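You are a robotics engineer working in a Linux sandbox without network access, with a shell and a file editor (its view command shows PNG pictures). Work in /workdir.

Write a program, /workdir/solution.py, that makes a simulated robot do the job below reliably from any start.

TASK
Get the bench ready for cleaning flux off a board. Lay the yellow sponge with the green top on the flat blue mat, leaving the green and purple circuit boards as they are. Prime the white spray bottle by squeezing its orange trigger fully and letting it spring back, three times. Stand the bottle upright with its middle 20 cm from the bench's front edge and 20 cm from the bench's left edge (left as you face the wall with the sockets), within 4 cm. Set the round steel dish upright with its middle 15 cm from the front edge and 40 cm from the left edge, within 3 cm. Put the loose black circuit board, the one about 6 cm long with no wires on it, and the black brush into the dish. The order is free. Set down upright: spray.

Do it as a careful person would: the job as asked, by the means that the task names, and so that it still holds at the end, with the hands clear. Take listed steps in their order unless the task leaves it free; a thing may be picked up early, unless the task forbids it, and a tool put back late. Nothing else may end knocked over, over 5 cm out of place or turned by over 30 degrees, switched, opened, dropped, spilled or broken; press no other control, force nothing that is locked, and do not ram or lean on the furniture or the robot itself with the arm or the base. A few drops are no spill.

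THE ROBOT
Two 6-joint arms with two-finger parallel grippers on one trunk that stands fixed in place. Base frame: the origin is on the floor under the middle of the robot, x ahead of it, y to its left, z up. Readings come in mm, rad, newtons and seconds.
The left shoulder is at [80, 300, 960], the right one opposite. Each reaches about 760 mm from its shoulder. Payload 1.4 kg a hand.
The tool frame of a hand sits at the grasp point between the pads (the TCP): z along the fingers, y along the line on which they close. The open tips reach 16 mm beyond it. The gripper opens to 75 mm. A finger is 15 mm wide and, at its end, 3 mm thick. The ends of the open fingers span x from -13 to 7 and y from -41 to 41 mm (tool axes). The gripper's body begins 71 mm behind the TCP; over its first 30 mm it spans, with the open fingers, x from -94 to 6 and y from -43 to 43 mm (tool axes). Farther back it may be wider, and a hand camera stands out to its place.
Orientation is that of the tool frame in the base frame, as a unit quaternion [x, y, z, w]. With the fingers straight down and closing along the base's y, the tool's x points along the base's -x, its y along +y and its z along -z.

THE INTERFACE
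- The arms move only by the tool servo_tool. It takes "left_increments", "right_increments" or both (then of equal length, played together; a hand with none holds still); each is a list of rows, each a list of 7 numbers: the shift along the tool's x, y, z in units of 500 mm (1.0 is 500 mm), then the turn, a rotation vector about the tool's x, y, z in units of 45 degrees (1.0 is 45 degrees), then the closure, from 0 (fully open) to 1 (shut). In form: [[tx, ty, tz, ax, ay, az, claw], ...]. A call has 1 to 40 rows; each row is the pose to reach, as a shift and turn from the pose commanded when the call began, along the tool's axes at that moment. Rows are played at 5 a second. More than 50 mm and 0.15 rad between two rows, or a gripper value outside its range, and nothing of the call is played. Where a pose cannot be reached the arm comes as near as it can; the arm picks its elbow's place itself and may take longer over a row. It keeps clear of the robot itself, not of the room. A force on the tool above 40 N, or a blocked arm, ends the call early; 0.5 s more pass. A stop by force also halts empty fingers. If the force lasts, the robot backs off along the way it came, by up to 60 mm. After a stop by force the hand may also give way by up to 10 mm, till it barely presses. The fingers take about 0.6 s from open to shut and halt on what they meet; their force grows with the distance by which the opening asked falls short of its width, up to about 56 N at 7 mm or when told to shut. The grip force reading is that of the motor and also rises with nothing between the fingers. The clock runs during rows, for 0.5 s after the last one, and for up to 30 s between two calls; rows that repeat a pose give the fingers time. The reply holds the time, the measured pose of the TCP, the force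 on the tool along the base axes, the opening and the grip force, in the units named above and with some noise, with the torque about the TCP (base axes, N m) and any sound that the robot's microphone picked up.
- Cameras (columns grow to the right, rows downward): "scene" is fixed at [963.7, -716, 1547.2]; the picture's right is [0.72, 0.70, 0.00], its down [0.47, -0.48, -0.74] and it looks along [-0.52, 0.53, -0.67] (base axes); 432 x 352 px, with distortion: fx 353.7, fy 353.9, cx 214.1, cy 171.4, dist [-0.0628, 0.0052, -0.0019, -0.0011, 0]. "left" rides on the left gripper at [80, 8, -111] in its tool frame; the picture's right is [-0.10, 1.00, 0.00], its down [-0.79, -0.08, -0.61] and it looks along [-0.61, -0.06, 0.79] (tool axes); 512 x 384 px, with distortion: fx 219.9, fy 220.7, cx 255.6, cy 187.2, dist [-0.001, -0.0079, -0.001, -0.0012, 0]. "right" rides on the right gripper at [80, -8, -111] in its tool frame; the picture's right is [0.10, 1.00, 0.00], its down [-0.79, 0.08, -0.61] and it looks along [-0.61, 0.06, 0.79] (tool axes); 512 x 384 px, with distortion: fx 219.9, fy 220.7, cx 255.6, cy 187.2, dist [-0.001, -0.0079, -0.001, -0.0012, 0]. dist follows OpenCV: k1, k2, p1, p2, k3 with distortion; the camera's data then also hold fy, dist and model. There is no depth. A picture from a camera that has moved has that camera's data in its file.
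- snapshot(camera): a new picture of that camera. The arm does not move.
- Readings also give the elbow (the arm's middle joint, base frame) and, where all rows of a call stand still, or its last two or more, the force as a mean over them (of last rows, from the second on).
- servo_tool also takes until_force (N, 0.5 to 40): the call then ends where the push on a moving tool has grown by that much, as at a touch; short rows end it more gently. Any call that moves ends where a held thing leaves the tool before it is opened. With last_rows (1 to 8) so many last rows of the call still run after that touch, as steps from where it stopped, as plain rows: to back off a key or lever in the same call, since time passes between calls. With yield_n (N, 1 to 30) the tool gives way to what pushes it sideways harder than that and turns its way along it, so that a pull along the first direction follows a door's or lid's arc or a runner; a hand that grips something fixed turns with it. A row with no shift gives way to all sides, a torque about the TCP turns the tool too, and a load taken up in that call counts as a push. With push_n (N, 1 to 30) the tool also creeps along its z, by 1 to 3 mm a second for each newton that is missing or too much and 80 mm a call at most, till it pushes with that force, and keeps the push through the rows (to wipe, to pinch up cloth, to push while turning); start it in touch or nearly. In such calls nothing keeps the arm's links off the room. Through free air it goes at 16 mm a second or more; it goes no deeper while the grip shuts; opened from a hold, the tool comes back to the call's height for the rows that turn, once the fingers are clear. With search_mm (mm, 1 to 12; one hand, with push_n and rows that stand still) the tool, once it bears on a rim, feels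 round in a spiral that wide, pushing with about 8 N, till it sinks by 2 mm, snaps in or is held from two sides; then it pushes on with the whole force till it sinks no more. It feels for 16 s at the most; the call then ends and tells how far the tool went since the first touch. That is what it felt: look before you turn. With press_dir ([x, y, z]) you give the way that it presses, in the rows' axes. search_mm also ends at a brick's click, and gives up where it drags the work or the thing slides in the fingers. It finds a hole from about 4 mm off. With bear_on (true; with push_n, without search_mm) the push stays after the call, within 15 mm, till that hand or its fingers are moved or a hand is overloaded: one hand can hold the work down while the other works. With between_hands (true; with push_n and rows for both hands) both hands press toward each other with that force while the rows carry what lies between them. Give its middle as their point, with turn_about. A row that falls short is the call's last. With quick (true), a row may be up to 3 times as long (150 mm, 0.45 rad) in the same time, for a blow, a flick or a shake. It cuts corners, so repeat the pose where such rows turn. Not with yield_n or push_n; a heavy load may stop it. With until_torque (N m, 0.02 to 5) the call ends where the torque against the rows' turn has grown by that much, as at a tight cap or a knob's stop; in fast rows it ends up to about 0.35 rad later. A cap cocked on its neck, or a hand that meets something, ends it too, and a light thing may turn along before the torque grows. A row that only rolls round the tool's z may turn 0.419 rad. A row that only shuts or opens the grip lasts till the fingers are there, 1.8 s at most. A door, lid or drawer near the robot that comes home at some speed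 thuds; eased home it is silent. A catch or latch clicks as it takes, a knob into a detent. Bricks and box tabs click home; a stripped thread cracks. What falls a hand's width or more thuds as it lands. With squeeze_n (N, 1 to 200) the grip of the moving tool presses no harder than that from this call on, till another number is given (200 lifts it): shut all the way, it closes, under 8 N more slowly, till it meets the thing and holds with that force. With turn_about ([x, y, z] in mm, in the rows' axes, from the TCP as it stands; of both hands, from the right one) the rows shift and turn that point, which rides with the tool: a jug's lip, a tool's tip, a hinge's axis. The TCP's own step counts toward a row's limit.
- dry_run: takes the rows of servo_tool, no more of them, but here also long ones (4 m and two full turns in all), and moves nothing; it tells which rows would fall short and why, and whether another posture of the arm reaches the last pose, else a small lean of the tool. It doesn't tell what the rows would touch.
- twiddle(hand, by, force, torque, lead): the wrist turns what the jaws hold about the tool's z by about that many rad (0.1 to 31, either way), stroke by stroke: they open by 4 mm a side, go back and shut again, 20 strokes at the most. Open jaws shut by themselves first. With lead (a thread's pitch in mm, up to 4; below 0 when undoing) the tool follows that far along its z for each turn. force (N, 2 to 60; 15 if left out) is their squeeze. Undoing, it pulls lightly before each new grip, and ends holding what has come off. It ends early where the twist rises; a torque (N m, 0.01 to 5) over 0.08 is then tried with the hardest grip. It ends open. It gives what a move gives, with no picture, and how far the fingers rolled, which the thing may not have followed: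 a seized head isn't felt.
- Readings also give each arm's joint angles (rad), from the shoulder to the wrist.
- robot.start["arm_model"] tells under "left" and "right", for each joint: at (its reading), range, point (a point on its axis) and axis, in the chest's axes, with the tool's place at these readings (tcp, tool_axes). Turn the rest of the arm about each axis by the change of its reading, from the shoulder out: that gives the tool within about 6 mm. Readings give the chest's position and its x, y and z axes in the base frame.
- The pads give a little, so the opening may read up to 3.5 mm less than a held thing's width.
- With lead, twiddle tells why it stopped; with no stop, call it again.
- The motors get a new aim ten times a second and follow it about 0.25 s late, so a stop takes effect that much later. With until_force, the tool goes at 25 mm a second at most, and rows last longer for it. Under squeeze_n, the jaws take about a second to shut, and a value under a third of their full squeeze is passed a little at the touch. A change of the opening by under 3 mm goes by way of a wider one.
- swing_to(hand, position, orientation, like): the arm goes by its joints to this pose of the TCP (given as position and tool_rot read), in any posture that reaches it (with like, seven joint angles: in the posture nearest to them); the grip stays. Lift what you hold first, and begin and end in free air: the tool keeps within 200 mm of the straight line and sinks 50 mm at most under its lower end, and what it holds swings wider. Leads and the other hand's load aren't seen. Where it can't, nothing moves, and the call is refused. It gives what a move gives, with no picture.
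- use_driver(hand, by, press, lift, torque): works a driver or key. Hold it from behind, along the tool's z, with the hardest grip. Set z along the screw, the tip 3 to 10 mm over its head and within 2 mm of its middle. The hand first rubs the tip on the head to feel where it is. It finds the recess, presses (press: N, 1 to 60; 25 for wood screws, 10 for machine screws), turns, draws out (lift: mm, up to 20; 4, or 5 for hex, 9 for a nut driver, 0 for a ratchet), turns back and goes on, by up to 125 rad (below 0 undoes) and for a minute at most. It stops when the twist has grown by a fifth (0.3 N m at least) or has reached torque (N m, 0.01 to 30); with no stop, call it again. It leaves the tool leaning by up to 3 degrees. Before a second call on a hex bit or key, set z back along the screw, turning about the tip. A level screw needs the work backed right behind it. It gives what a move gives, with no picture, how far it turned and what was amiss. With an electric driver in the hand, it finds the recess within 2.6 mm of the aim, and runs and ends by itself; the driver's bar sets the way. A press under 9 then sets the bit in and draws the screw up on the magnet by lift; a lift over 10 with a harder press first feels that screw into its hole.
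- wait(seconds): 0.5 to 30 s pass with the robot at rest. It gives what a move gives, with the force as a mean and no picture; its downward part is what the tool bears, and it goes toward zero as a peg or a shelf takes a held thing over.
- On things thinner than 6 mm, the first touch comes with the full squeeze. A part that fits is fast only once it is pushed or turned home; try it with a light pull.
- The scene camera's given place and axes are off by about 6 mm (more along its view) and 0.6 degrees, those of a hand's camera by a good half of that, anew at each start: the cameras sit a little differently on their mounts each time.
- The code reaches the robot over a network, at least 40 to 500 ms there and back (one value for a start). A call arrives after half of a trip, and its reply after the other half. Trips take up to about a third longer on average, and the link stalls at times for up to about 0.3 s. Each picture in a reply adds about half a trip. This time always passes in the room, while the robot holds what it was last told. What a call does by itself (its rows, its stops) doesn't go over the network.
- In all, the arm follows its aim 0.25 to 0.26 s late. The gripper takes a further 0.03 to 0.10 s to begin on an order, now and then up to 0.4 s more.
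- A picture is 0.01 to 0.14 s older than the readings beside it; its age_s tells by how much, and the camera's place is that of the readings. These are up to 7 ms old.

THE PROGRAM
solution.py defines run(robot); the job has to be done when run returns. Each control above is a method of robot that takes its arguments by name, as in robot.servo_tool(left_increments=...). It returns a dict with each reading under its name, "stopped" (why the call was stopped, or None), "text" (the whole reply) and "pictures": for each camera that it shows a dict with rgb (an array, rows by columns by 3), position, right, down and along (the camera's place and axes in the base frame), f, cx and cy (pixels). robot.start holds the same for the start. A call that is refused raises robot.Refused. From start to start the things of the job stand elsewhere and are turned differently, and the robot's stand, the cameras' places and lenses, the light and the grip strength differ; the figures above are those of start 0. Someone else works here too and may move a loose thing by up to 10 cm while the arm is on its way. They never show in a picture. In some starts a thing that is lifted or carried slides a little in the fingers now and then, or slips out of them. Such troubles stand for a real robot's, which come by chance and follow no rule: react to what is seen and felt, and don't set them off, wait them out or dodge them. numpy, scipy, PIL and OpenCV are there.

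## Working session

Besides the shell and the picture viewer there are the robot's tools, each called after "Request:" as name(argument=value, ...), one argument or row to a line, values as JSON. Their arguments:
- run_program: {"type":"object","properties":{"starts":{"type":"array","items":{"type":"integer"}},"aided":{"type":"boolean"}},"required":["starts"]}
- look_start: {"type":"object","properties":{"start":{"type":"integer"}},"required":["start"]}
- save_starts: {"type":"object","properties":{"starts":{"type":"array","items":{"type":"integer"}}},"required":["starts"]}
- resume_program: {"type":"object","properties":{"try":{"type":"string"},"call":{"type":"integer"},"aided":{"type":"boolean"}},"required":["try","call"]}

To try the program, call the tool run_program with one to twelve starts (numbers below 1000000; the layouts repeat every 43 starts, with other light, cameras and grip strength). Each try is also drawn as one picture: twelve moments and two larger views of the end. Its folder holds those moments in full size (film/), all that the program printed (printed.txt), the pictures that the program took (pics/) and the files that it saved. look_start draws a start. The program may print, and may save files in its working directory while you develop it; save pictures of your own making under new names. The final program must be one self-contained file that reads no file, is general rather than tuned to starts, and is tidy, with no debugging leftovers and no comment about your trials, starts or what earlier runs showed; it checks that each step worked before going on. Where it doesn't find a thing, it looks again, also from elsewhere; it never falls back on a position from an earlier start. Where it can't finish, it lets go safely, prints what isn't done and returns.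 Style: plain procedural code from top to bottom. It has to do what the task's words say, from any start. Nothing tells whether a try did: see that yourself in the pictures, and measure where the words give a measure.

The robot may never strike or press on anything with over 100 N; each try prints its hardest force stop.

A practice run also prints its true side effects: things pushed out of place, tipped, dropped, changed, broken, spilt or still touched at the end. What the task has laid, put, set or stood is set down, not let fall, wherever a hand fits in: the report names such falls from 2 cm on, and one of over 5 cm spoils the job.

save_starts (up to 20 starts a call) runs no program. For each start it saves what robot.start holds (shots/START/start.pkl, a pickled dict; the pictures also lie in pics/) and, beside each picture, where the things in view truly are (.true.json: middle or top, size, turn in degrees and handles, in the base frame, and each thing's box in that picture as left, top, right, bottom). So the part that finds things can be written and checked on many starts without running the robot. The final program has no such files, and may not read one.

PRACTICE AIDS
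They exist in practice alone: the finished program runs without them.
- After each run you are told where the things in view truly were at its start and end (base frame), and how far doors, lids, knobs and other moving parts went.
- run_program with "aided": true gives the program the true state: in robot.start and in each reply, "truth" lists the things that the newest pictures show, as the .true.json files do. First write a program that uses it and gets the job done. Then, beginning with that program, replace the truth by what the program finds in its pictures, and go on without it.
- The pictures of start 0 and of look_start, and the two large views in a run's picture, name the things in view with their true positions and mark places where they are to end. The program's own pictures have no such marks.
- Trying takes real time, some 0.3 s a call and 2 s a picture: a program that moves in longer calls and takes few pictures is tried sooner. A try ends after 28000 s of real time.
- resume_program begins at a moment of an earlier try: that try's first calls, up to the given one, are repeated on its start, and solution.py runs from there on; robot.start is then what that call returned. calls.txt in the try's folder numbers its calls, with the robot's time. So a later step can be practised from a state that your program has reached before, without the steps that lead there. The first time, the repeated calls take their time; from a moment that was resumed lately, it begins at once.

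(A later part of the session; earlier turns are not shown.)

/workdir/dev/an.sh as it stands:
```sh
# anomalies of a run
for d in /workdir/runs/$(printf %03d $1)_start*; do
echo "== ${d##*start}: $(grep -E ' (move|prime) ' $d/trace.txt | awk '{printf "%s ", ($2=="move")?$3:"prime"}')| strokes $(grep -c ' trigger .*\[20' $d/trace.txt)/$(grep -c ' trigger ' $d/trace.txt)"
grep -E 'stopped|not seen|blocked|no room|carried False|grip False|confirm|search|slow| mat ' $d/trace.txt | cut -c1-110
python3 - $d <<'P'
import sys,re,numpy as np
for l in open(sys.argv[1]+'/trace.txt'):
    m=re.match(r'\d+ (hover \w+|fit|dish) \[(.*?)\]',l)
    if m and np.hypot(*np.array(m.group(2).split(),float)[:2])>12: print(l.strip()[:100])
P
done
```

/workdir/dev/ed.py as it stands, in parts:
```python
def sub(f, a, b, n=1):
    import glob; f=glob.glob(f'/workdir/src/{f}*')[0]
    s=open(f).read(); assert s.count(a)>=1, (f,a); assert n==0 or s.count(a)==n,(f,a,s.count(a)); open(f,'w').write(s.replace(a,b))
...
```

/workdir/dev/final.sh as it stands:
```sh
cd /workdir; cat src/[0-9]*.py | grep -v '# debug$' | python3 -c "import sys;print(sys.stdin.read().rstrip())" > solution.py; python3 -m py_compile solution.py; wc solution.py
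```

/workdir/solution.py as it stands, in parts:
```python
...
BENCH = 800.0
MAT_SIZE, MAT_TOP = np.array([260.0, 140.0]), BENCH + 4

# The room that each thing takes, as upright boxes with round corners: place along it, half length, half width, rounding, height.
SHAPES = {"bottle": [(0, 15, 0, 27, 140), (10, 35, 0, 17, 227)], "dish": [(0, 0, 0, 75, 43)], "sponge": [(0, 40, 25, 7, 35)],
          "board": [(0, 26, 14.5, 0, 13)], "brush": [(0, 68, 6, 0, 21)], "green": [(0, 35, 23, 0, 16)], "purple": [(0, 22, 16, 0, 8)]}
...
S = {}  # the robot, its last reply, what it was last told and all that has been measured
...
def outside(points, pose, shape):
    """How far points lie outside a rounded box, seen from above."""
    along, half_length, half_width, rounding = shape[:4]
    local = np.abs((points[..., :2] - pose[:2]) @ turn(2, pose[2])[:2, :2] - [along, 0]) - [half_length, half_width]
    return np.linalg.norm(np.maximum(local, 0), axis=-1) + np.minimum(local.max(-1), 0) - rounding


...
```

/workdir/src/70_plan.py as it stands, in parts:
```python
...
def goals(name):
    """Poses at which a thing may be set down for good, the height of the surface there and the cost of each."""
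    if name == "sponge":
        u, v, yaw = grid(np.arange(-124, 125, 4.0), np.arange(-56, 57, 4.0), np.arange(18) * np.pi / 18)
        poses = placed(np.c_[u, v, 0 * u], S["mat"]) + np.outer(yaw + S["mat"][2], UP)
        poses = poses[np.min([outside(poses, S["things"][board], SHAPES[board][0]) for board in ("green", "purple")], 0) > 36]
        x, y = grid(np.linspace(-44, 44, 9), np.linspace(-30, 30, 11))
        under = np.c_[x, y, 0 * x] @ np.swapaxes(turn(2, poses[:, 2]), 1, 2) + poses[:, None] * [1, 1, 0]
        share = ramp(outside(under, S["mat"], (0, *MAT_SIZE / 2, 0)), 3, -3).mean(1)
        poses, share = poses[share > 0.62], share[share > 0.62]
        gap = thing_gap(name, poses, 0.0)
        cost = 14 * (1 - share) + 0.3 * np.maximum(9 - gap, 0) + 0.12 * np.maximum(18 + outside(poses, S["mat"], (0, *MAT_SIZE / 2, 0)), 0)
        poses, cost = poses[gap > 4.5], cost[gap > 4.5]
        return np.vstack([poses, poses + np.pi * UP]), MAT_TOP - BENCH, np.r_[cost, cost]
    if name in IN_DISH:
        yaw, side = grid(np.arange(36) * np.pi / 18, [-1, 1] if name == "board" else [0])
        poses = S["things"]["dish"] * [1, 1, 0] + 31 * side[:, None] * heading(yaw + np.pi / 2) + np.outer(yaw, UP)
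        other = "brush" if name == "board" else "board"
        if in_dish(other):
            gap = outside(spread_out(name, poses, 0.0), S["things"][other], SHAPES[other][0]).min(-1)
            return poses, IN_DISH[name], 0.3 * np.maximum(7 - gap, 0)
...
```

Request:
run_program(
  starts=[5467,5477,5479,5483,5461,5485,5487,5489,5491,5494],
  aided=true,
)

```text
start 5467: the program ran to its end; ended at 565 s after 276 calls; force stops 0; side effects: none; picture: runs/047_start5467/film.png
truly, at the start (base frame, mm): sponge middle [369.0, -20.0, 816.0]; blue heat-proof board middle [675.0, 30.0, 802.0], turned -90.0 degrees; flux remover spray middle [486.0, 179.0, 912.0], turned 6.0 degrees; flux remover spray trigger middle [455.0, 176.0, 980.0], turned to -0.0 degrees (shut 0.0, open 20.0); bench left corner top [500.0, 120.0, 800.0], turned -90.0 degrees; parts dish middle [438.0, -185.0, 821.0], turned -177.0 degrees; spare controller board middle [613.0, -178.0, 806.0], turned 99.0 degrees; flux brush middle [580.0, -359.0, 805.0], turned 117.0 degrees
truly, at the end (base frame, mm): sponge middle [657.0, 140.0, 820.0]; blue heat-proof board middle [675.0, 30.0, 802.0], turned -90.0 degrees; flux remover spray middle [516.0, 165.0, 912.0], turned -35.0 degrees; flux remover spray trigger middle [491.0, 183.0, 980.0], turned to -0.0 degrees (shut 0.0, open 20.0); bench left corner top [500.0, 120.0, 800.0], turned -90.0 degrees; parts dish middle [487.0, -40.0, 821.0], turned -168.0 degrees; spare controller board middle [508.0, -61.0, 820.0], turned 41.0 degrees; flux brush middle [487.0, -41.0, 838.0], turned -150.0 degrees
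truly, parts that move: flux remover spray trigger turns from 0 (shut) to 20 (open) degrees: -0 at the start, -0 to 20 on the way, -0 at the end; station heat dial turns from -80 (shut) to 80 (open) degrees: -80 at the start, -80 to -80 on the way, -80 at the end
All done.

start 5477: the program ran to its end; ended at 533 s after 235 calls; force stops 0; side effects: none; picture: runs/047_start5477/film.png
truly, at the start (base frame, mm): sponge middle [539.0, 37.0, 816.0]; blue heat-proof board middle [733.0, 65.0, 802.0], turned 87.0 degrees; flux remover spray middle [486.0, 291.0, 912.0], turned -178.0 degrees; flux remover spray trigger middle [516.0, 292.0, 980.0], turned to -0.0 degrees (shut 0.0, open 20.0); bench left corner top [550.0, 170.0, 800.0], turned -90.0 degrees; parts dish middle [478.0, -280.0, 821.0], turned -85.0 degrees; spare controller board middle [645.0, -326.0, 806.0], turned -174.0 degrees; flux brush middle [586.0, -378.0, 805.0], turned 95.0 degrees
truly, at the end (base frame, mm): sponge middle [708.0, -44.0, 820.0]; blue heat-proof board middle [734.0, 65.0, 802.0], turned 88.0 degrees; flux remover spray middle [575.0, 209.0, 912.0], turned 112.0 degrees; flux remover spray trigger middle [586.0, 181.0, 980.0], turned to -0.0 degrees (shut 0.0, open 20.0); bench left corner top [550.0, 170.0, 800.0], turned -90.0 degrees; parts dish middle [528.0, 8.0, 821.0], turned -86.0 degrees; spare controller board middle [547.0, -15.0, 820.0], turned -150.0 degrees; flux brush middle [521.0, 6.0, 831.0], turned -150.0 degrees
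truly, parts that move: flux remover spray trigger turns from 0 (shut) to 20 (open) degrees: -0 at the start, -0 to 20 on the way, -0 at the end; station heat dial turns from -80 (shut) to 80 (open) degrees: -80 at the start, -80 to -80 on the way, -80 at the end
All done.

start 5479: the program ran to its end; ended at 550 s after 236 calls; force stops 0; side effects: none; picture: runs/047_start5479/film.png
truly, at the start (base frame, mm): sponge middle [529.0, -13.0, 816.0]; blue heat-proof board middle [721.0, -18.0, 802.0], turned 92.0 degrees; flux remover spray middle [507.0, 229.0, 912.0], turned -94.0 degrees; flux remover spray trigger middle [509.0, 260.0, 980.0], turned to -0.0 degrees (shut 0.0, open 20.0); bench left corner top [550.0, 120.0, 800.0], turned -90.0 degrees; parts dish middle [504.0, -197.0, 821.0], turned -133.0 degrees; spare controller board middle [643.0, -220.0, 806.0], turned -74.0 degrees; flux brush middle [543.0, -428.0, 805.0], turned -179.0 degrees
truly, at the end (base frame, mm): sponge middle [663.0, 78.0, 820.0]; blue heat-proof board middle [721.0, -18.0, 802.0], turned 92.0 degrees; flux remover spray middle [579.0, 155.0, 912.0], turned -91.0 degrees; flux remover spray trigger middle [580.0, 185.0, 980.0], turned to -0.0 degrees (shut 0.0, open 20.0); parts dish middle [528.0, -41.0, 821.0], turned -131.0 degrees; spare controller board middle [560.0, -63.0, 820.0], turned -129.0 degrees; flux brush middle [541.0, -21.0, 835.0], turned -154.0 degrees
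truly, parts that move: flux remover spray trigger turns from 0 (shut) to 20 (open) degrees: -0 at the start, -0 to 20 on the way, -0 at the end; station heat dial turns from -80 (shut) to 80 (open) degrees: -80 at the start, -80 to -80 on the way, -80 at the end; station power key slides from 0 (shut) to 2 (open) mm: -0 at the start, -0 to -0 on the way, -0 at the end
All done.

start 5483: the program ran to its end; ended at 448 s after 219 calls; force stops 0; side effects: none; picture: runs/047_start5483/film.png
truly, at the start (base frame, mm): sponge middle [557.0, -10.0, 816.0]; blue heat-proof board middle [731.0, 72.0, 802.0], turned 90.0 degrees; flux remover spray middle [588.0, 227.0, 912.0], turned 75.0 degrees; flux remover spray trigger middle [580.0, 197.0, 980.0], turned to -0.0 degrees (shut 0.0, open 20.0); bench left corner top [550.0, 120.0, 800.0], turned -90.0 degrees; parts dish middle [518.0, -238.0, 821.0], turned 47.0 degrees; spare controller board middle [711.0, -132.0, 806.0], turned -47.0 degrees; flux brush middle [452.0, -423.0, 805.0], turned 153.0 degrees; black shrink sleeve middle [795.0, -270.0, 802.0], turned 10.0 degrees; red shrink sleeve middle [820.0, -230.0, 802.0], turned -25.0 degrees
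truly, at the end (base frame, mm): sponge middle [711.0, -41.0, 820.0]; blue heat-proof board middle [731.0, 72.0, 802.0], turned 90.0 degrees; flux remover spray middle [574.0, 158.0, 912.0], turned 91.0 degrees; flux remover spray trigger middle [574.0, 128.0, 980.0], turned to -0.0 degrees (shut 0.0, open 20.0); bench left corner top [550.0, 120.0, 800.0], turned -90.0 degrees; parts dish middle [530.0, -42.0, 821.0], turned 50.0 degrees; spare controller board middle [519.0, 0.0, 820.0], turned 13.0 degrees; flux brush middle [529.0, -42.0, 838.0], turned 170.0 degrees
truly, parts that move: flux remover spray trigger turns from 0 (shut) to 20 (open) degrees: -0 at the start, -0 to 20 on the way, -0 at the end; station heat dial turns from -80 (shut) to 80 (open) degrees: -80 at the start, -80 to -80 on the way, -80 at the end; station power key slides from 0 (shut) to 2 (open) mm: -0 at the start, -0 to -0 on the way, -0 at the end
All done.

start 5461: the program ran to its end; ended at 448 s after 226 calls; force stops 0; side effects: none; picture: runs/047_start5461/film.png
truly, at the start (base frame, mm): sponge middle [513.0, 57.0, 816.0]; blue heat-proof board middle [725.0, -20.0, 802.0], turned -90.0 degrees; flux remover spray middle [636.0, 261.0, 912.0], turned -128.0 degrees; flux remover spray trigger middle [655.0, 285.0, 980.0], turned to -0.0 degrees (shut 0.0, open 20.0); bench left corner top [550.0, 70.0, 800.0], turned -90.0 degrees; parts dish middle [473.0, -199.0, 821.0], turned 140.0 degrees; spare controller board middle [611.0, -364.0, 806.0], turned -51.0 degrees; flux brush middle [524.0, -516.0, 805.0], turned -134.0 degrees
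truly, at the end (base frame, mm): sponge middle [693.0, 92.0, 820.0]; blue heat-proof board middle [725.0, -20.0, 802.0], turned -90.0 degrees; flux remover spray middle [577.0, 97.0, 912.0], turned -139.0 degrees; flux remover spray trigger middle [600.0, 117.0, 980.0], turned to -0.0 degrees (shut 0.0, open 20.0); bench left corner top [550.0, 70.0, 800.0], turned -90.0 degrees; parts dish middle [535.0, -89.0, 821.0], turned 141.0 degrees; spare controller board middle [530.0, -58.0, 820.0], turned 20.0 degrees; flux brush middle [534.0, -88.0, 838.0], turned -160.0 degrees
truly, parts that move: flux remover spray trigger turns from 0 (shut) to 20 (open) degrees: -0 at the start, -0 to 20 on the way, -0 at the end; station heat dial turns from -80 (shut) to 80 (open) degrees: -80 at the start, -80 to -80 on the way, -80 at the end; station power key slides from 0 (shut) to 2 (open) mm: -0 at the start, -0 to -0 on the way, -0 at the end
All done.

start 5485: the program ran to its end; ended at 529 s after 260 calls; force stops 0; side effects: none; picture: runs/047_start5485/film.png
truly, at the start (base frame, mm): sponge middle [546.0, 44.0, 816.0]; blue heat-proof board middle [725.0, -20.0, 802.0], turned -90.0 degrees; flux remover spray middle [567.0, 160.0, 912.0], turned -172.0 degrees; flux remover spray trigger middle [598.0, 164.0, 980.0], turned to -0.0 degrees (shut 0.0, open 20.0); bench left corner top [550.0, 70.0, 800.0], turned -90.0 degrees; parts dish middle [481.0, -225.0, 821.0], turned 22.0 degrees; spare controller board middle [625.0, -238.0, 806.0], turned 10.0 degrees; flux brush middle [568.0, -438.0, 805.0], turned -36.0 degrees
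truly, at the end (base frame, mm): sponge middle [694.0, 86.0, 820.0]; blue heat-proof board middle [725.0, -20.0, 802.0], turned -90.0 degrees; flux remover spray middle [575.0, 107.0, 912.0], turned 100.0 degrees; flux remover spray trigger middle [580.0, 77.0, 980.0], turned to -0.0 degrees (shut 0.0, open 20.0); bench left corner top [550.0, 70.0, 800.0], turned -90.0 degrees; parts dish middle [530.0, -92.0, 821.0], turned 21.0 degrees; spare controller board middle [541.0, -121.0, 820.0], turned 19.0 degrees; flux brush middle [531.0, -92.0, 838.0], turned 10.0 degrees
truly, parts that move: flux remover spray trigger turns from 0 (shut) to 20 (open) degrees: -0 at the start, -0 to 20 on the way, -0 at the end; station heat dial turns from -80 (shut) to 80 (open) degrees: -80 at the start, -80 to -80 on the way, -80 at the end
All done.

start 5487: the program ran to its end; ended at 621 s after 289 calls; force stops 0; side effects: none; picture: runs/047_start5487/film.png
truly, at the start (base frame, mm): sponge middle [519.0, 33.0, 816.0]; blue heat-proof board middle [675.0, 30.0, 802.0], turned -90.0 degrees; flux remover spray middle [552.0, 276.0, 912.0], turned -3.0 degrees; flux remover spray trigger middle [521.0, 278.0, 980.0], turned to -0.0 degrees (shut 0.0, open 20.0); bench left corner top [500.0, 120.0, 800.0], turned -90.0 degrees; parts dish middle [428.0, -168.0, 821.0], turned -57.0 degrees; spare controller board middle [576.0, -379.0, 806.0], turned 72.0 degrees; flux brush middle [442.0, -394.0, 805.0], turned 73.0 degrees
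truly, at the end (base frame, mm): sponge middle [647.0, 141.0, 820.0]; blue heat-proof board middle [675.0, 30.0, 802.0], turned -90.0 degrees; flux remover spray middle [524.0, 142.0, 912.0], turned 37.0 degrees; flux remover spray trigger middle [500.0, 124.0, 980.0], turned to -0.0 degrees (shut 0.0, open 20.0); bench left corner top [500.0, 120.0, 800.0], turned -90.0 degrees; parts dish middle [471.0, -51.0, 821.0], turned -59.0 degrees; spare controller board middle [457.0, -22.0, 820.0], turned 30.0 degrees; flux brush middle [482.0, -45.0, 832.0], turned 28.0 degrees
truly, parts that move: flux remover spray trigger turns from 0 (shut) to 20 (open) degrees: -0 at the start, -0 to 20 on the way, -0 at the end; station heat dial turns from -80 (shut) to 80 (open) degrees: -80 at the start, -80 to -80 on the way, -80 at the end; hot plate power key slides from 0 (shut) to 2 (open) mm: -0 at the start, -0 to -0 on the way, -0 at the end; station power key slides from 0 (shut) to 2 (open) mm: -0 at the start, -0 to -0 on the way, -0 at the end
All done.

start 5489: the program ran to its end; ended at 583 s after 292 calls; force stops 0; side effects: none; picture: runs/047_start5489/film.png
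truly, at the start (base frame, mm): sponge middle [401.0, 85.0, 816.0]; blue heat-proof board middle [675.0, 30.0, 802.0], turned -90.0 degrees; flux remover spray middle [417.0, 236.0, 912.0], turned 70.0 degrees; flux remover spray trigger middle [406.0, 207.0, 980.0], turned to -0.0 degrees (shut 0.0, open 20.0); bench left corner top [500.0, 120.0, 800.0], turned -90.0 degrees; parts dish middle [430.0, -217.0, 821.0], turned -168.0 degrees; spare controller board middle [569.0, -273.0, 806.0], turned 28.0 degrees; flux brush middle [548.0, -403.0, 805.0], turned 10.0 degrees; iron cord middle [755.0, 302.0, 806.0]; green power board middle [675.0, 70.0, 809.0], turned -84.0 degrees; soldering iron middle [800.0, 124.0, 840.0], turned -90.0 degrees; iron stand middle [800.0, 120.0, 825.0], turned -90.0 degrees; purple pasted board middle [665.0, -35.0, 806.0], turned -98.0 degrees; station heat dial middle [897.0, 245.0, 828.0], turned to -80.0 degrees (shut -80.0, open 80.0)
truly, at the end (base frame, mm): sponge middle [655.0, 140.0, 820.0]; blue heat-proof board middle [675.0, 30.0, 802.0], turned -90.0 degrees; flux remover spray middle [511.0, 156.0, 912.0], turned 3.0 degrees; flux remover spray trigger middle [481.0, 154.0, 980.0], turned to -0.0 degrees (shut 0.0, open 20.0); bench left corner top [500.0, 120.0, 800.0], turned -90.0 degrees; parts dish middle [487.0, -39.0, 821.0], turned -161.0 degrees; spare controller board middle [508.0, -57.0, 820.0], turned 30.0 degrees; flux brush middle [492.0, -36.0, 831.0], turned 28.0 degrees
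truly, parts that move: flux remover spray trigger turns from 0 (shut) to 20 (open) degrees: -0 at the start, -0 to 20 on the way, -0 at the end; station heat dial turns from -80 (shut) to 80 (open) degrees: -80 at the start, -80 to -80 on the way, -80 at the end; station power key slides from 0 (shut) to 2 (open) mm: -0 at the start, -0 to -0 on the way, -0 at the end
All done.

start 5491: the program ran to its end; ended at 475 s after 217 calls; force stops 0; side effects: none; picture: runs/047_start5491/film.png
truly, at the start (base frame, mm): sponge middle [573.0, 195.0, 816.0]; blue heat-proof board middle [725.0, 80.0, 802.0], turned -90.0 degrees; flux remover spray middle [461.0, 361.0, 912.0], turned 159.0 degrees; flux remover spray trigger middle [489.0, 350.0, 980.0], turned to -0.0 degrees (shut 0.0, open 20.0); bench left corner top [550.0, 170.0, 800.0], turned -90.0 degrees; parts dish middle [474.0, -152.0, 821.0], turned -87.0 degrees; spare controller board middle [631.0, -132.0, 806.0], turned 137.0 degrees; flux brush middle [611.0, -369.0, 805.0], turned -86.0 degrees; black shrink sleeve middle [795.0, -220.0, 802.0], turned 10.0 degrees; red shrink sleeve middle [820.0, -180.0, 802.0], turned -25.0 degrees
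truly, at the end (base frame, mm): sponge middle [679.0, 185.0, 820.0]; blue heat-proof board middle [725.0, 80.0, 802.0], turned -90.0 degrees; flux remover spray middle [576.0, 216.0, 912.0], turned 101.0 degrees; flux remover spray trigger middle [582.0, 186.0, 980.0], turned to -0.0 degrees (shut 0.0, open 20.0); bench left corner top [550.0, 170.0, 800.0], turned -90.0 degrees; parts dish middle [533.0, 9.0, 821.0], turned -76.0 degrees; spare controller board middle [532.0, -16.0, 820.0], turned 180.0 degrees; flux brush middle [533.0, 10.0, 837.0], turned 0.0 degrees
truly, parts that move: flux remover spray trigger turns from 0 (shut) to 20 (open) degrees: -0 at the start, -0 to 20 on the way, -0 at the end; station heat dial turns from -80 (shut) to 80 (open) degrees: -80 at the start, -80 to -80 on the way, -80 at the end
All done.

start 5494: the program ran to its end; ended at 461 s after 230 calls; force stops 0; side effects: none; picture: runs/047_start5494/film.png
truly, at the start (base frame, mm): sponge middle [384.0, 119.0, 816.0]; blue heat-proof board middle [675.0, -60.0, 802.0], turned 92.0 degrees; flux remover spray middle [564.0, 208.0, 912.0], turned 136.0 degrees; flux remover spray trigger middle [586.0, 187.0, 980.0], turned to -0.0 degrees (shut 0.0, open 20.0); bench left corner top [500.0, 70.0, 800.0], turned -90.0 degrees; parts dish middle [469.0, -169.0, 821.0], turned 161.0 degrees; spare controller board middle [677.0, -215.0, 806.0], turned 17.0 degrees; flux brush middle [510.0, -464.0, 805.0], turned -157.0 degrees
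truly, at the end (base frame, mm): sponge middle [629.0, -18.0, 820.0]; blue heat-proof board middle [675.0, -60.0, 802.0], turned 92.0 degrees; flux remover spray middle [526.0, 103.0, 912.0], turned -139.0 degrees; flux remover spray trigger middle [549.0, 123.0, 980.0], turned to -0.0 degrees (shut 0.0, open 20.0); bench left corner top [500.0, 70.0, 800.0], turned -90.0 degrees; parts dish middle [482.0, -88.0, 821.0], turned 166.0 degrees; spare controller board middle [497.0, -115.0, 820.0], turned 30.0 degrees; flux brush middle [481.0, -88.0, 837.0], turned -140.0 degrees
truly, parts that move: flux remover spray trigger turns from 0 (shut) to 20 (open) degrees: -0 at the start, -0 to 20 on the way, -0 at the end; station heat dial turns from -80 (shut) to 80 (open) degrees: -80 at the start, -80 to -80 on the way, -80 at the end; station power key slides from 0 (shut) to 2 (open) mm: -0 at the start, -0 to -0 on the way, -0 at the end
All done.
```

```bash
cd /workdir; sh dev/an.sh 47; sed -n '/move sponge/,/move bottle/p' runs/047_start5477/trace.txt | cut -c1-170; cat dev/k24.py
```

```text
== 5461: sponge bottle prime dish board brush | strokes 3/3
== 5467: bottle sponge bottle prime dish board brush | strokes 3/3
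== 5477: sponge bottle prime dish board brush | strokes 3/3
== 5479: sponge bottle prime dish board brush | strokes 3/3
== 5483: sponge bottle prime dish board brush | strokes 3/3
== 5485: bottle sponge bottle prime dish board board brush | strokes 3/3
405 hover board [-56.9 -52.5   0.2]
== 5487: dish sponge sponge bottle bottle prime dish board board brush | strokes 3/3
138 confirm dish
159 no room 132.47 -3.46
258 stopped: stopped in row 6 (left hand): the held thing left the tool; the commanded pose is now the measure
258 carried False 0.00 [0. 0. 0.]
489 stopped: stopped in row 9 (right hand): the held thing left the tool; the commanded pose is now the measur
489 carried False 20.90 [0. 0. 0.]
125 hover dish [28.   1.4  0. ]
== 5489: bottle sponge bottle prime prime dish board board brush | strokes 3/4
464 hover board [-52.1  25.7  -0.2]
== 5491: sponge bottle prime dish board brush | strokes 3/3
== 5494: sponge bottle prime dish board brush | strokes 3/3
107 move sponge right [541.4  45.3   0.9] [706.  -37.7   6.2] 7.84 0.87 64 29.00
128 hover sponge [-3.4 -1.3 -0.1]
132 hover sponge [-1. -1.  0.]
142 grip True 60.50 1.60 [ 2.3 -1.2  0.1]
144   lifted [ 2.4 -1.9  1.1] [-0.4 -0.6 -2.1]
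146   seg [-0.3  0.5 -1.6] 60.30 [572.  -1. 846.] sponge [598.  10. 834.] yNone tNone
149   seg [ 0.4 -1.2 -0.4] 60.30 [631. -23. 856.] sponge [660. -21. 844.] yNone tNone
151   seg [ 0.7 -1.5 -1.3] 60.30 [676. -38. 855.] sponge [706. -44. 843.] yNone tNone
151 carried True 60.30 [ 0.7 -1.5 -1.3]
154 above [ 0.1 -2.  -6.9] [ 4.   3.5 -0.8]
160 settled [-0.5  0.8 -3.1] [3.4 2.1 0.2]
162 down [2.2 1.4 0.6] [11.   5.5  1.2]
164 opened [3.  0.1 1. ] [ 0.5 -0.5  0.1]
167 sponge height -2.50 1.00
177 check bottle [-1.  6.] z912 t0 | dish [4. 8.] z821 t0 | board [2. 5.] z806 t0 | brush [3. 7.] z805 t7 | sponge [3. 8.] z820 tNone
177 move bottle left [474.9 296.7   0. ] [571.2 221.8   5.2] 1.55 1.00 22 33.00
from lib import *
L=log(40,5227)
ims=[]
for i,e in enumerate(L):
    if 200<e['reply']['t']<262:
        T={t['name']:t for t in e['truth'] or []}
        print(i,e['tag'],e['name'],e['reply']['t'],e['reply']['left_grip_width'],e['reply']['left_gripper_force'],e['reply']['left_position'],T.get('sponge',{}).get('centre'),T.get('sponge',{}).get('corners'))
        ims.append(cv2.resize(np.ascontiguousarray(e['pic']['rgb']),(512,384)))
while len(ims)%3: ims.append(ims[0]*0)
cv2.imwrite('a.png',np.vstack([np.hstack(ims[k:k+3]) for k in range(0,len(ims),3)])[...,::-1])
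```

```bash
cd /workdir; sed -n '/ prime /,/move dish/p' runs/047_start5489/trace.txt | cut -c1-150; echo; awk '$1>470 && $1<520' runs/047_start5487/trace.txt | cut -c1-170
```

```text
273 prime left 1.35
287 fit [-1.8  1.2 -0. ] 0.92698646
293 fit [-0.9 -0.5 -0. ] 0.9094617
302 trigger 51.20 30.50 [20.] [ 1.1  1.2 -2.8]
303   half 59.40 7.50 [3.3]
305 centre [-3.  -5.9  2.6] 0.05 0.91
309 centre [ 3.6 -2.3  2.8] 0.10 0.91
313 centre [-2.5  2.3 -1.7] 0.17 0.93
313   open [-0.]
316 trigger 51.30 30.90 [20.] [ 1.1  1.3 -3.7]
317   half 59.80 7.50 [3.6]
319 centre [-2.7 -7.4 -3.8] 0.18 0.91
323 centre [ 0.3  3.1 -2.7] 0.23 0.95
325 centre [ 0.5 -0.2 -3.2] 0.28 0.95
325   open [-0.]
328 trigger 64.70 27.50 [-0.] [ 3.4 -0.2 -0.1]
329   half 71.80 0.20 [-0.]
330 centre [ 0.2 -1.4 -5.2] 0.27 0.94
334 centre [ 2.2 -0.5 -1.2] 0.29 0.95
334   open [-0.]
345 check bottle [-7.  8.] z912 t0 | dish [-7.  9.] z821 t0 | board [-6.  9.] z806 t0 | brush [-7.  9.] z805 t7 | sponge [-6.  9.] z820 tNone
345 prime right 1.50
362 fit [-0.9  2.1 -0. ] 0.91875774
367 fit [ 1.3 -0.8 -0. ] 0.8913123
377 trigger 51.50 30.90 [20.] [ 0.5 -0.  -3.6]
378   half 58.70 8.30 [6.]
381 centre [-3.1  3.4 -2.1] 0.11 0.88
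383 centre [-0.4 -1.4 -1.6] 0.18 0.89
383   open [-0.]
394 check bottle [-6.  8.] z912 t0 | dish [-7.  9.] z821 t0 | board [-6.  8.] z806 t0 | brush [-7.  9.] z805 t7 | sponge [-6.  9.] z820 tNone
394 move dish left [ 422.8 -207.5    0. ] [474.9 -39.8   0. ] 0.00 0.30 3 39.00

471 hover board [-1.7 -2.  -0. ]
475 hover board [-0.1 -2.6 -0. ]
482 grip True 51.00 26.10 [-1.  -0.2 -1.8]
484   lifted [-0.8 -1.3 -4.1] [ 0.6  0.  -2.3]
486   seg [-1.9 -0.3 -2.7] 51.00 [ 546. -290.  837.] board [ 546. -291.  824.] y59.0 t0
489 stopped: stopped in row 9 (right hand): the held thing left the tool; the commanded pose is now the measured one
489   seg [0. 0. 0.] 20.90 [ 523. -196.  841.] board [ 537. -240.  806.] y50.0 t0
489 carried False 20.90 [0. 0. 0.]
491 opened [ 0.2 -0.9  0. ] [-0.3 -0.5  0.2]
500 check bottle [2. 1.] z912 t0 | dish [ 4. -1.] z821 t0 | board [-0. -3.] z806 t0 | brush [-2.  2.] z805 t7 | sponge [4. 1.] z820 tNone
500 move board right [ 536.5 -243.2    0.9] [459.1 -24.9   0.5] 0.32 0.20 29 58.00
510 hover board [ 1.9  1.3 -0. ]
514 hover board [ 0.2  0.2 -0. ]
```

```bash
cd /workdir; python3 - <<'P'
import sys; sys.path.insert(0,'dev')
import os; os.chdir('dev')
from ed import *
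sub('70','''        cost = 14 * (1 - share) + 0.3 * np.maximum(9 - gap, 0) + 0.12 * np.maximum(18 + outside(poses, S["mat"], (0, *MAT_SIZE / 2, 0)), 0)
''','''        depth = -outside(poses, S["mat"], MAT_SHAPE)
        cost = 14 * (1 - share) + 0.3 * np.maximum(9 - gap, 0) + 0.12 * np.maximum(18 - depth, 0)
''')
sub('00','''BENCH + 4

''','''BENCH + 4
MAT_SHAPE = (0, *MAT_SIZE / 2, 0)

''')
P
sed -i 's/S\["mat"\], (0, \*MAT_SIZE \/ 2, 0))/S["mat"], MAT_SHAPE)/' src/70_plan.py; grep -n 'MAT_SHAPE\|MAT_SIZE / 2, 0' src/*.py | cut -c1-170; sh dev/final.sh; sed -n '/^def next_move/,/^# ---/p' solution.py; cd dev; python3 t2.py 6 18; cp ../solution.py solution_v3.py
```

```text
src/00_head.py:10:MAT_SHAPE = (0, *MAT_SIZE / 2, 0)
src/70_plan.py:115:        share = ramp(outside(under, S["mat"], MAT_SHAPE), 3, -3).mean(1)
src/70_plan.py:118:        depth = -outside(poses, S["mat"], MAT_SHAPE)
src/70_plan.py:140:    cost += 0.3 * np.maximum(8 - outside(spread_out(name, poses, 0.0), S["mat"], MAT_SHAPE).min(-1), 0)
src/70_plan.py:149:    free = (thing_gap(name, poses, 0.0) > 35) & (outside(poses, S["mat"], MAT_SHAPE) > 75)
 1823 12408 89890 solution.py
def next_move(name, loose):
    """The move that brings a thing to its goal; else one that takes a loose thing out of its way, or lays it down for a better grip."""
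    targets = goals(name)
    loose = [other for other in loose if other != name and other in S["seen"] and not in_dish(other)
             and not (other == "dish" and name in IN_DISH)]
    if not len(targets[0]):
        for other in loose if name in HANG else []:
            if outside(spread_out(other, S["things"][other], 0.0), goal_spot(name), (0, 0, 0, 65 if name == "bottle" else 85)).min() < 0:
                return plan(other, spare_spots(other))
        return None
    direct = plan(name, targets)
    aside = {other: S["things"].pop(other) for other in loose if name == "sponge"}
    endings = [(grip["cost"] + ease_at(hand, name, grip, *targets).min(), hand, grip) for hand in SIDE for grip in grips(name)
               if name == "sponge" or (direct is None and not grip["skew"])]
    S["things"].update(aside)
    endings = sorted([ending for ending in endings if np.isfinite(ending[0])], key=lambda ending: ending[0])
    enough = min([ending[0] + 1.3 for ending in endings] + [targets[2].min() + 6.5]) if name == "sponge" else 7.0
    direct_cost = direct["cost"] if direct else np.inf
    if direct and (direct_cost < enough or S["detours"].get(name, 0) >= DETOURS):
        return direct
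    S["detours"][name] = S["detours"].get(name, 0) + 1
    for other in loose:
        pose = S["things"].pop(other)
        freed = plan(name, goals(name))
        S["things"][other] = pose
        move = freed and freed["cost"] < np.clip(direct_cost - 3, enough, enough + 2) and plan(other, out_of_the_way(other, freed))
        if move:
            return move
    poses, level, costs = spare_spots(name)
    onward = [cost + ease_at(hand, name, grip, poses, level, costs) for cost, hand, grip in endings[:12] if cost < enough]
    regrip = onward and plan(name, (poses, level, np.min(onward, 0)))
    if not regrip or regrip["cost"] >= direct_cost + 2:
        return direct
    S["detours"][name] = DETOURS
    return regrip


# ---------------------------------------------------------------- handling
 6 | bot* l c3.5 t0.6 w22 h33 | spo l c5.0 t0.7 w64 h29 cov0.77 | bot l c1.6 t0.6 w22 h33 | P r0.0 | dis l c0.0 t0.3 w3 h30 | boa r c1.4 t0.6 w52 h58 | bru r c0.6 t0.4 w9 h58 
18 | bot* l c5.1 t0.8 w22 h33 | spo l c5.4 t0.9 w64 h29 cov0.77 | bot l c2.2 t0.8 w22 h33 | P r0.0 | dis r c0.0 t0.3 w3 h30 | boa r c1.6 t0.6 w52 h58 | bru r c0.5 t0.4 w9 h58 
```

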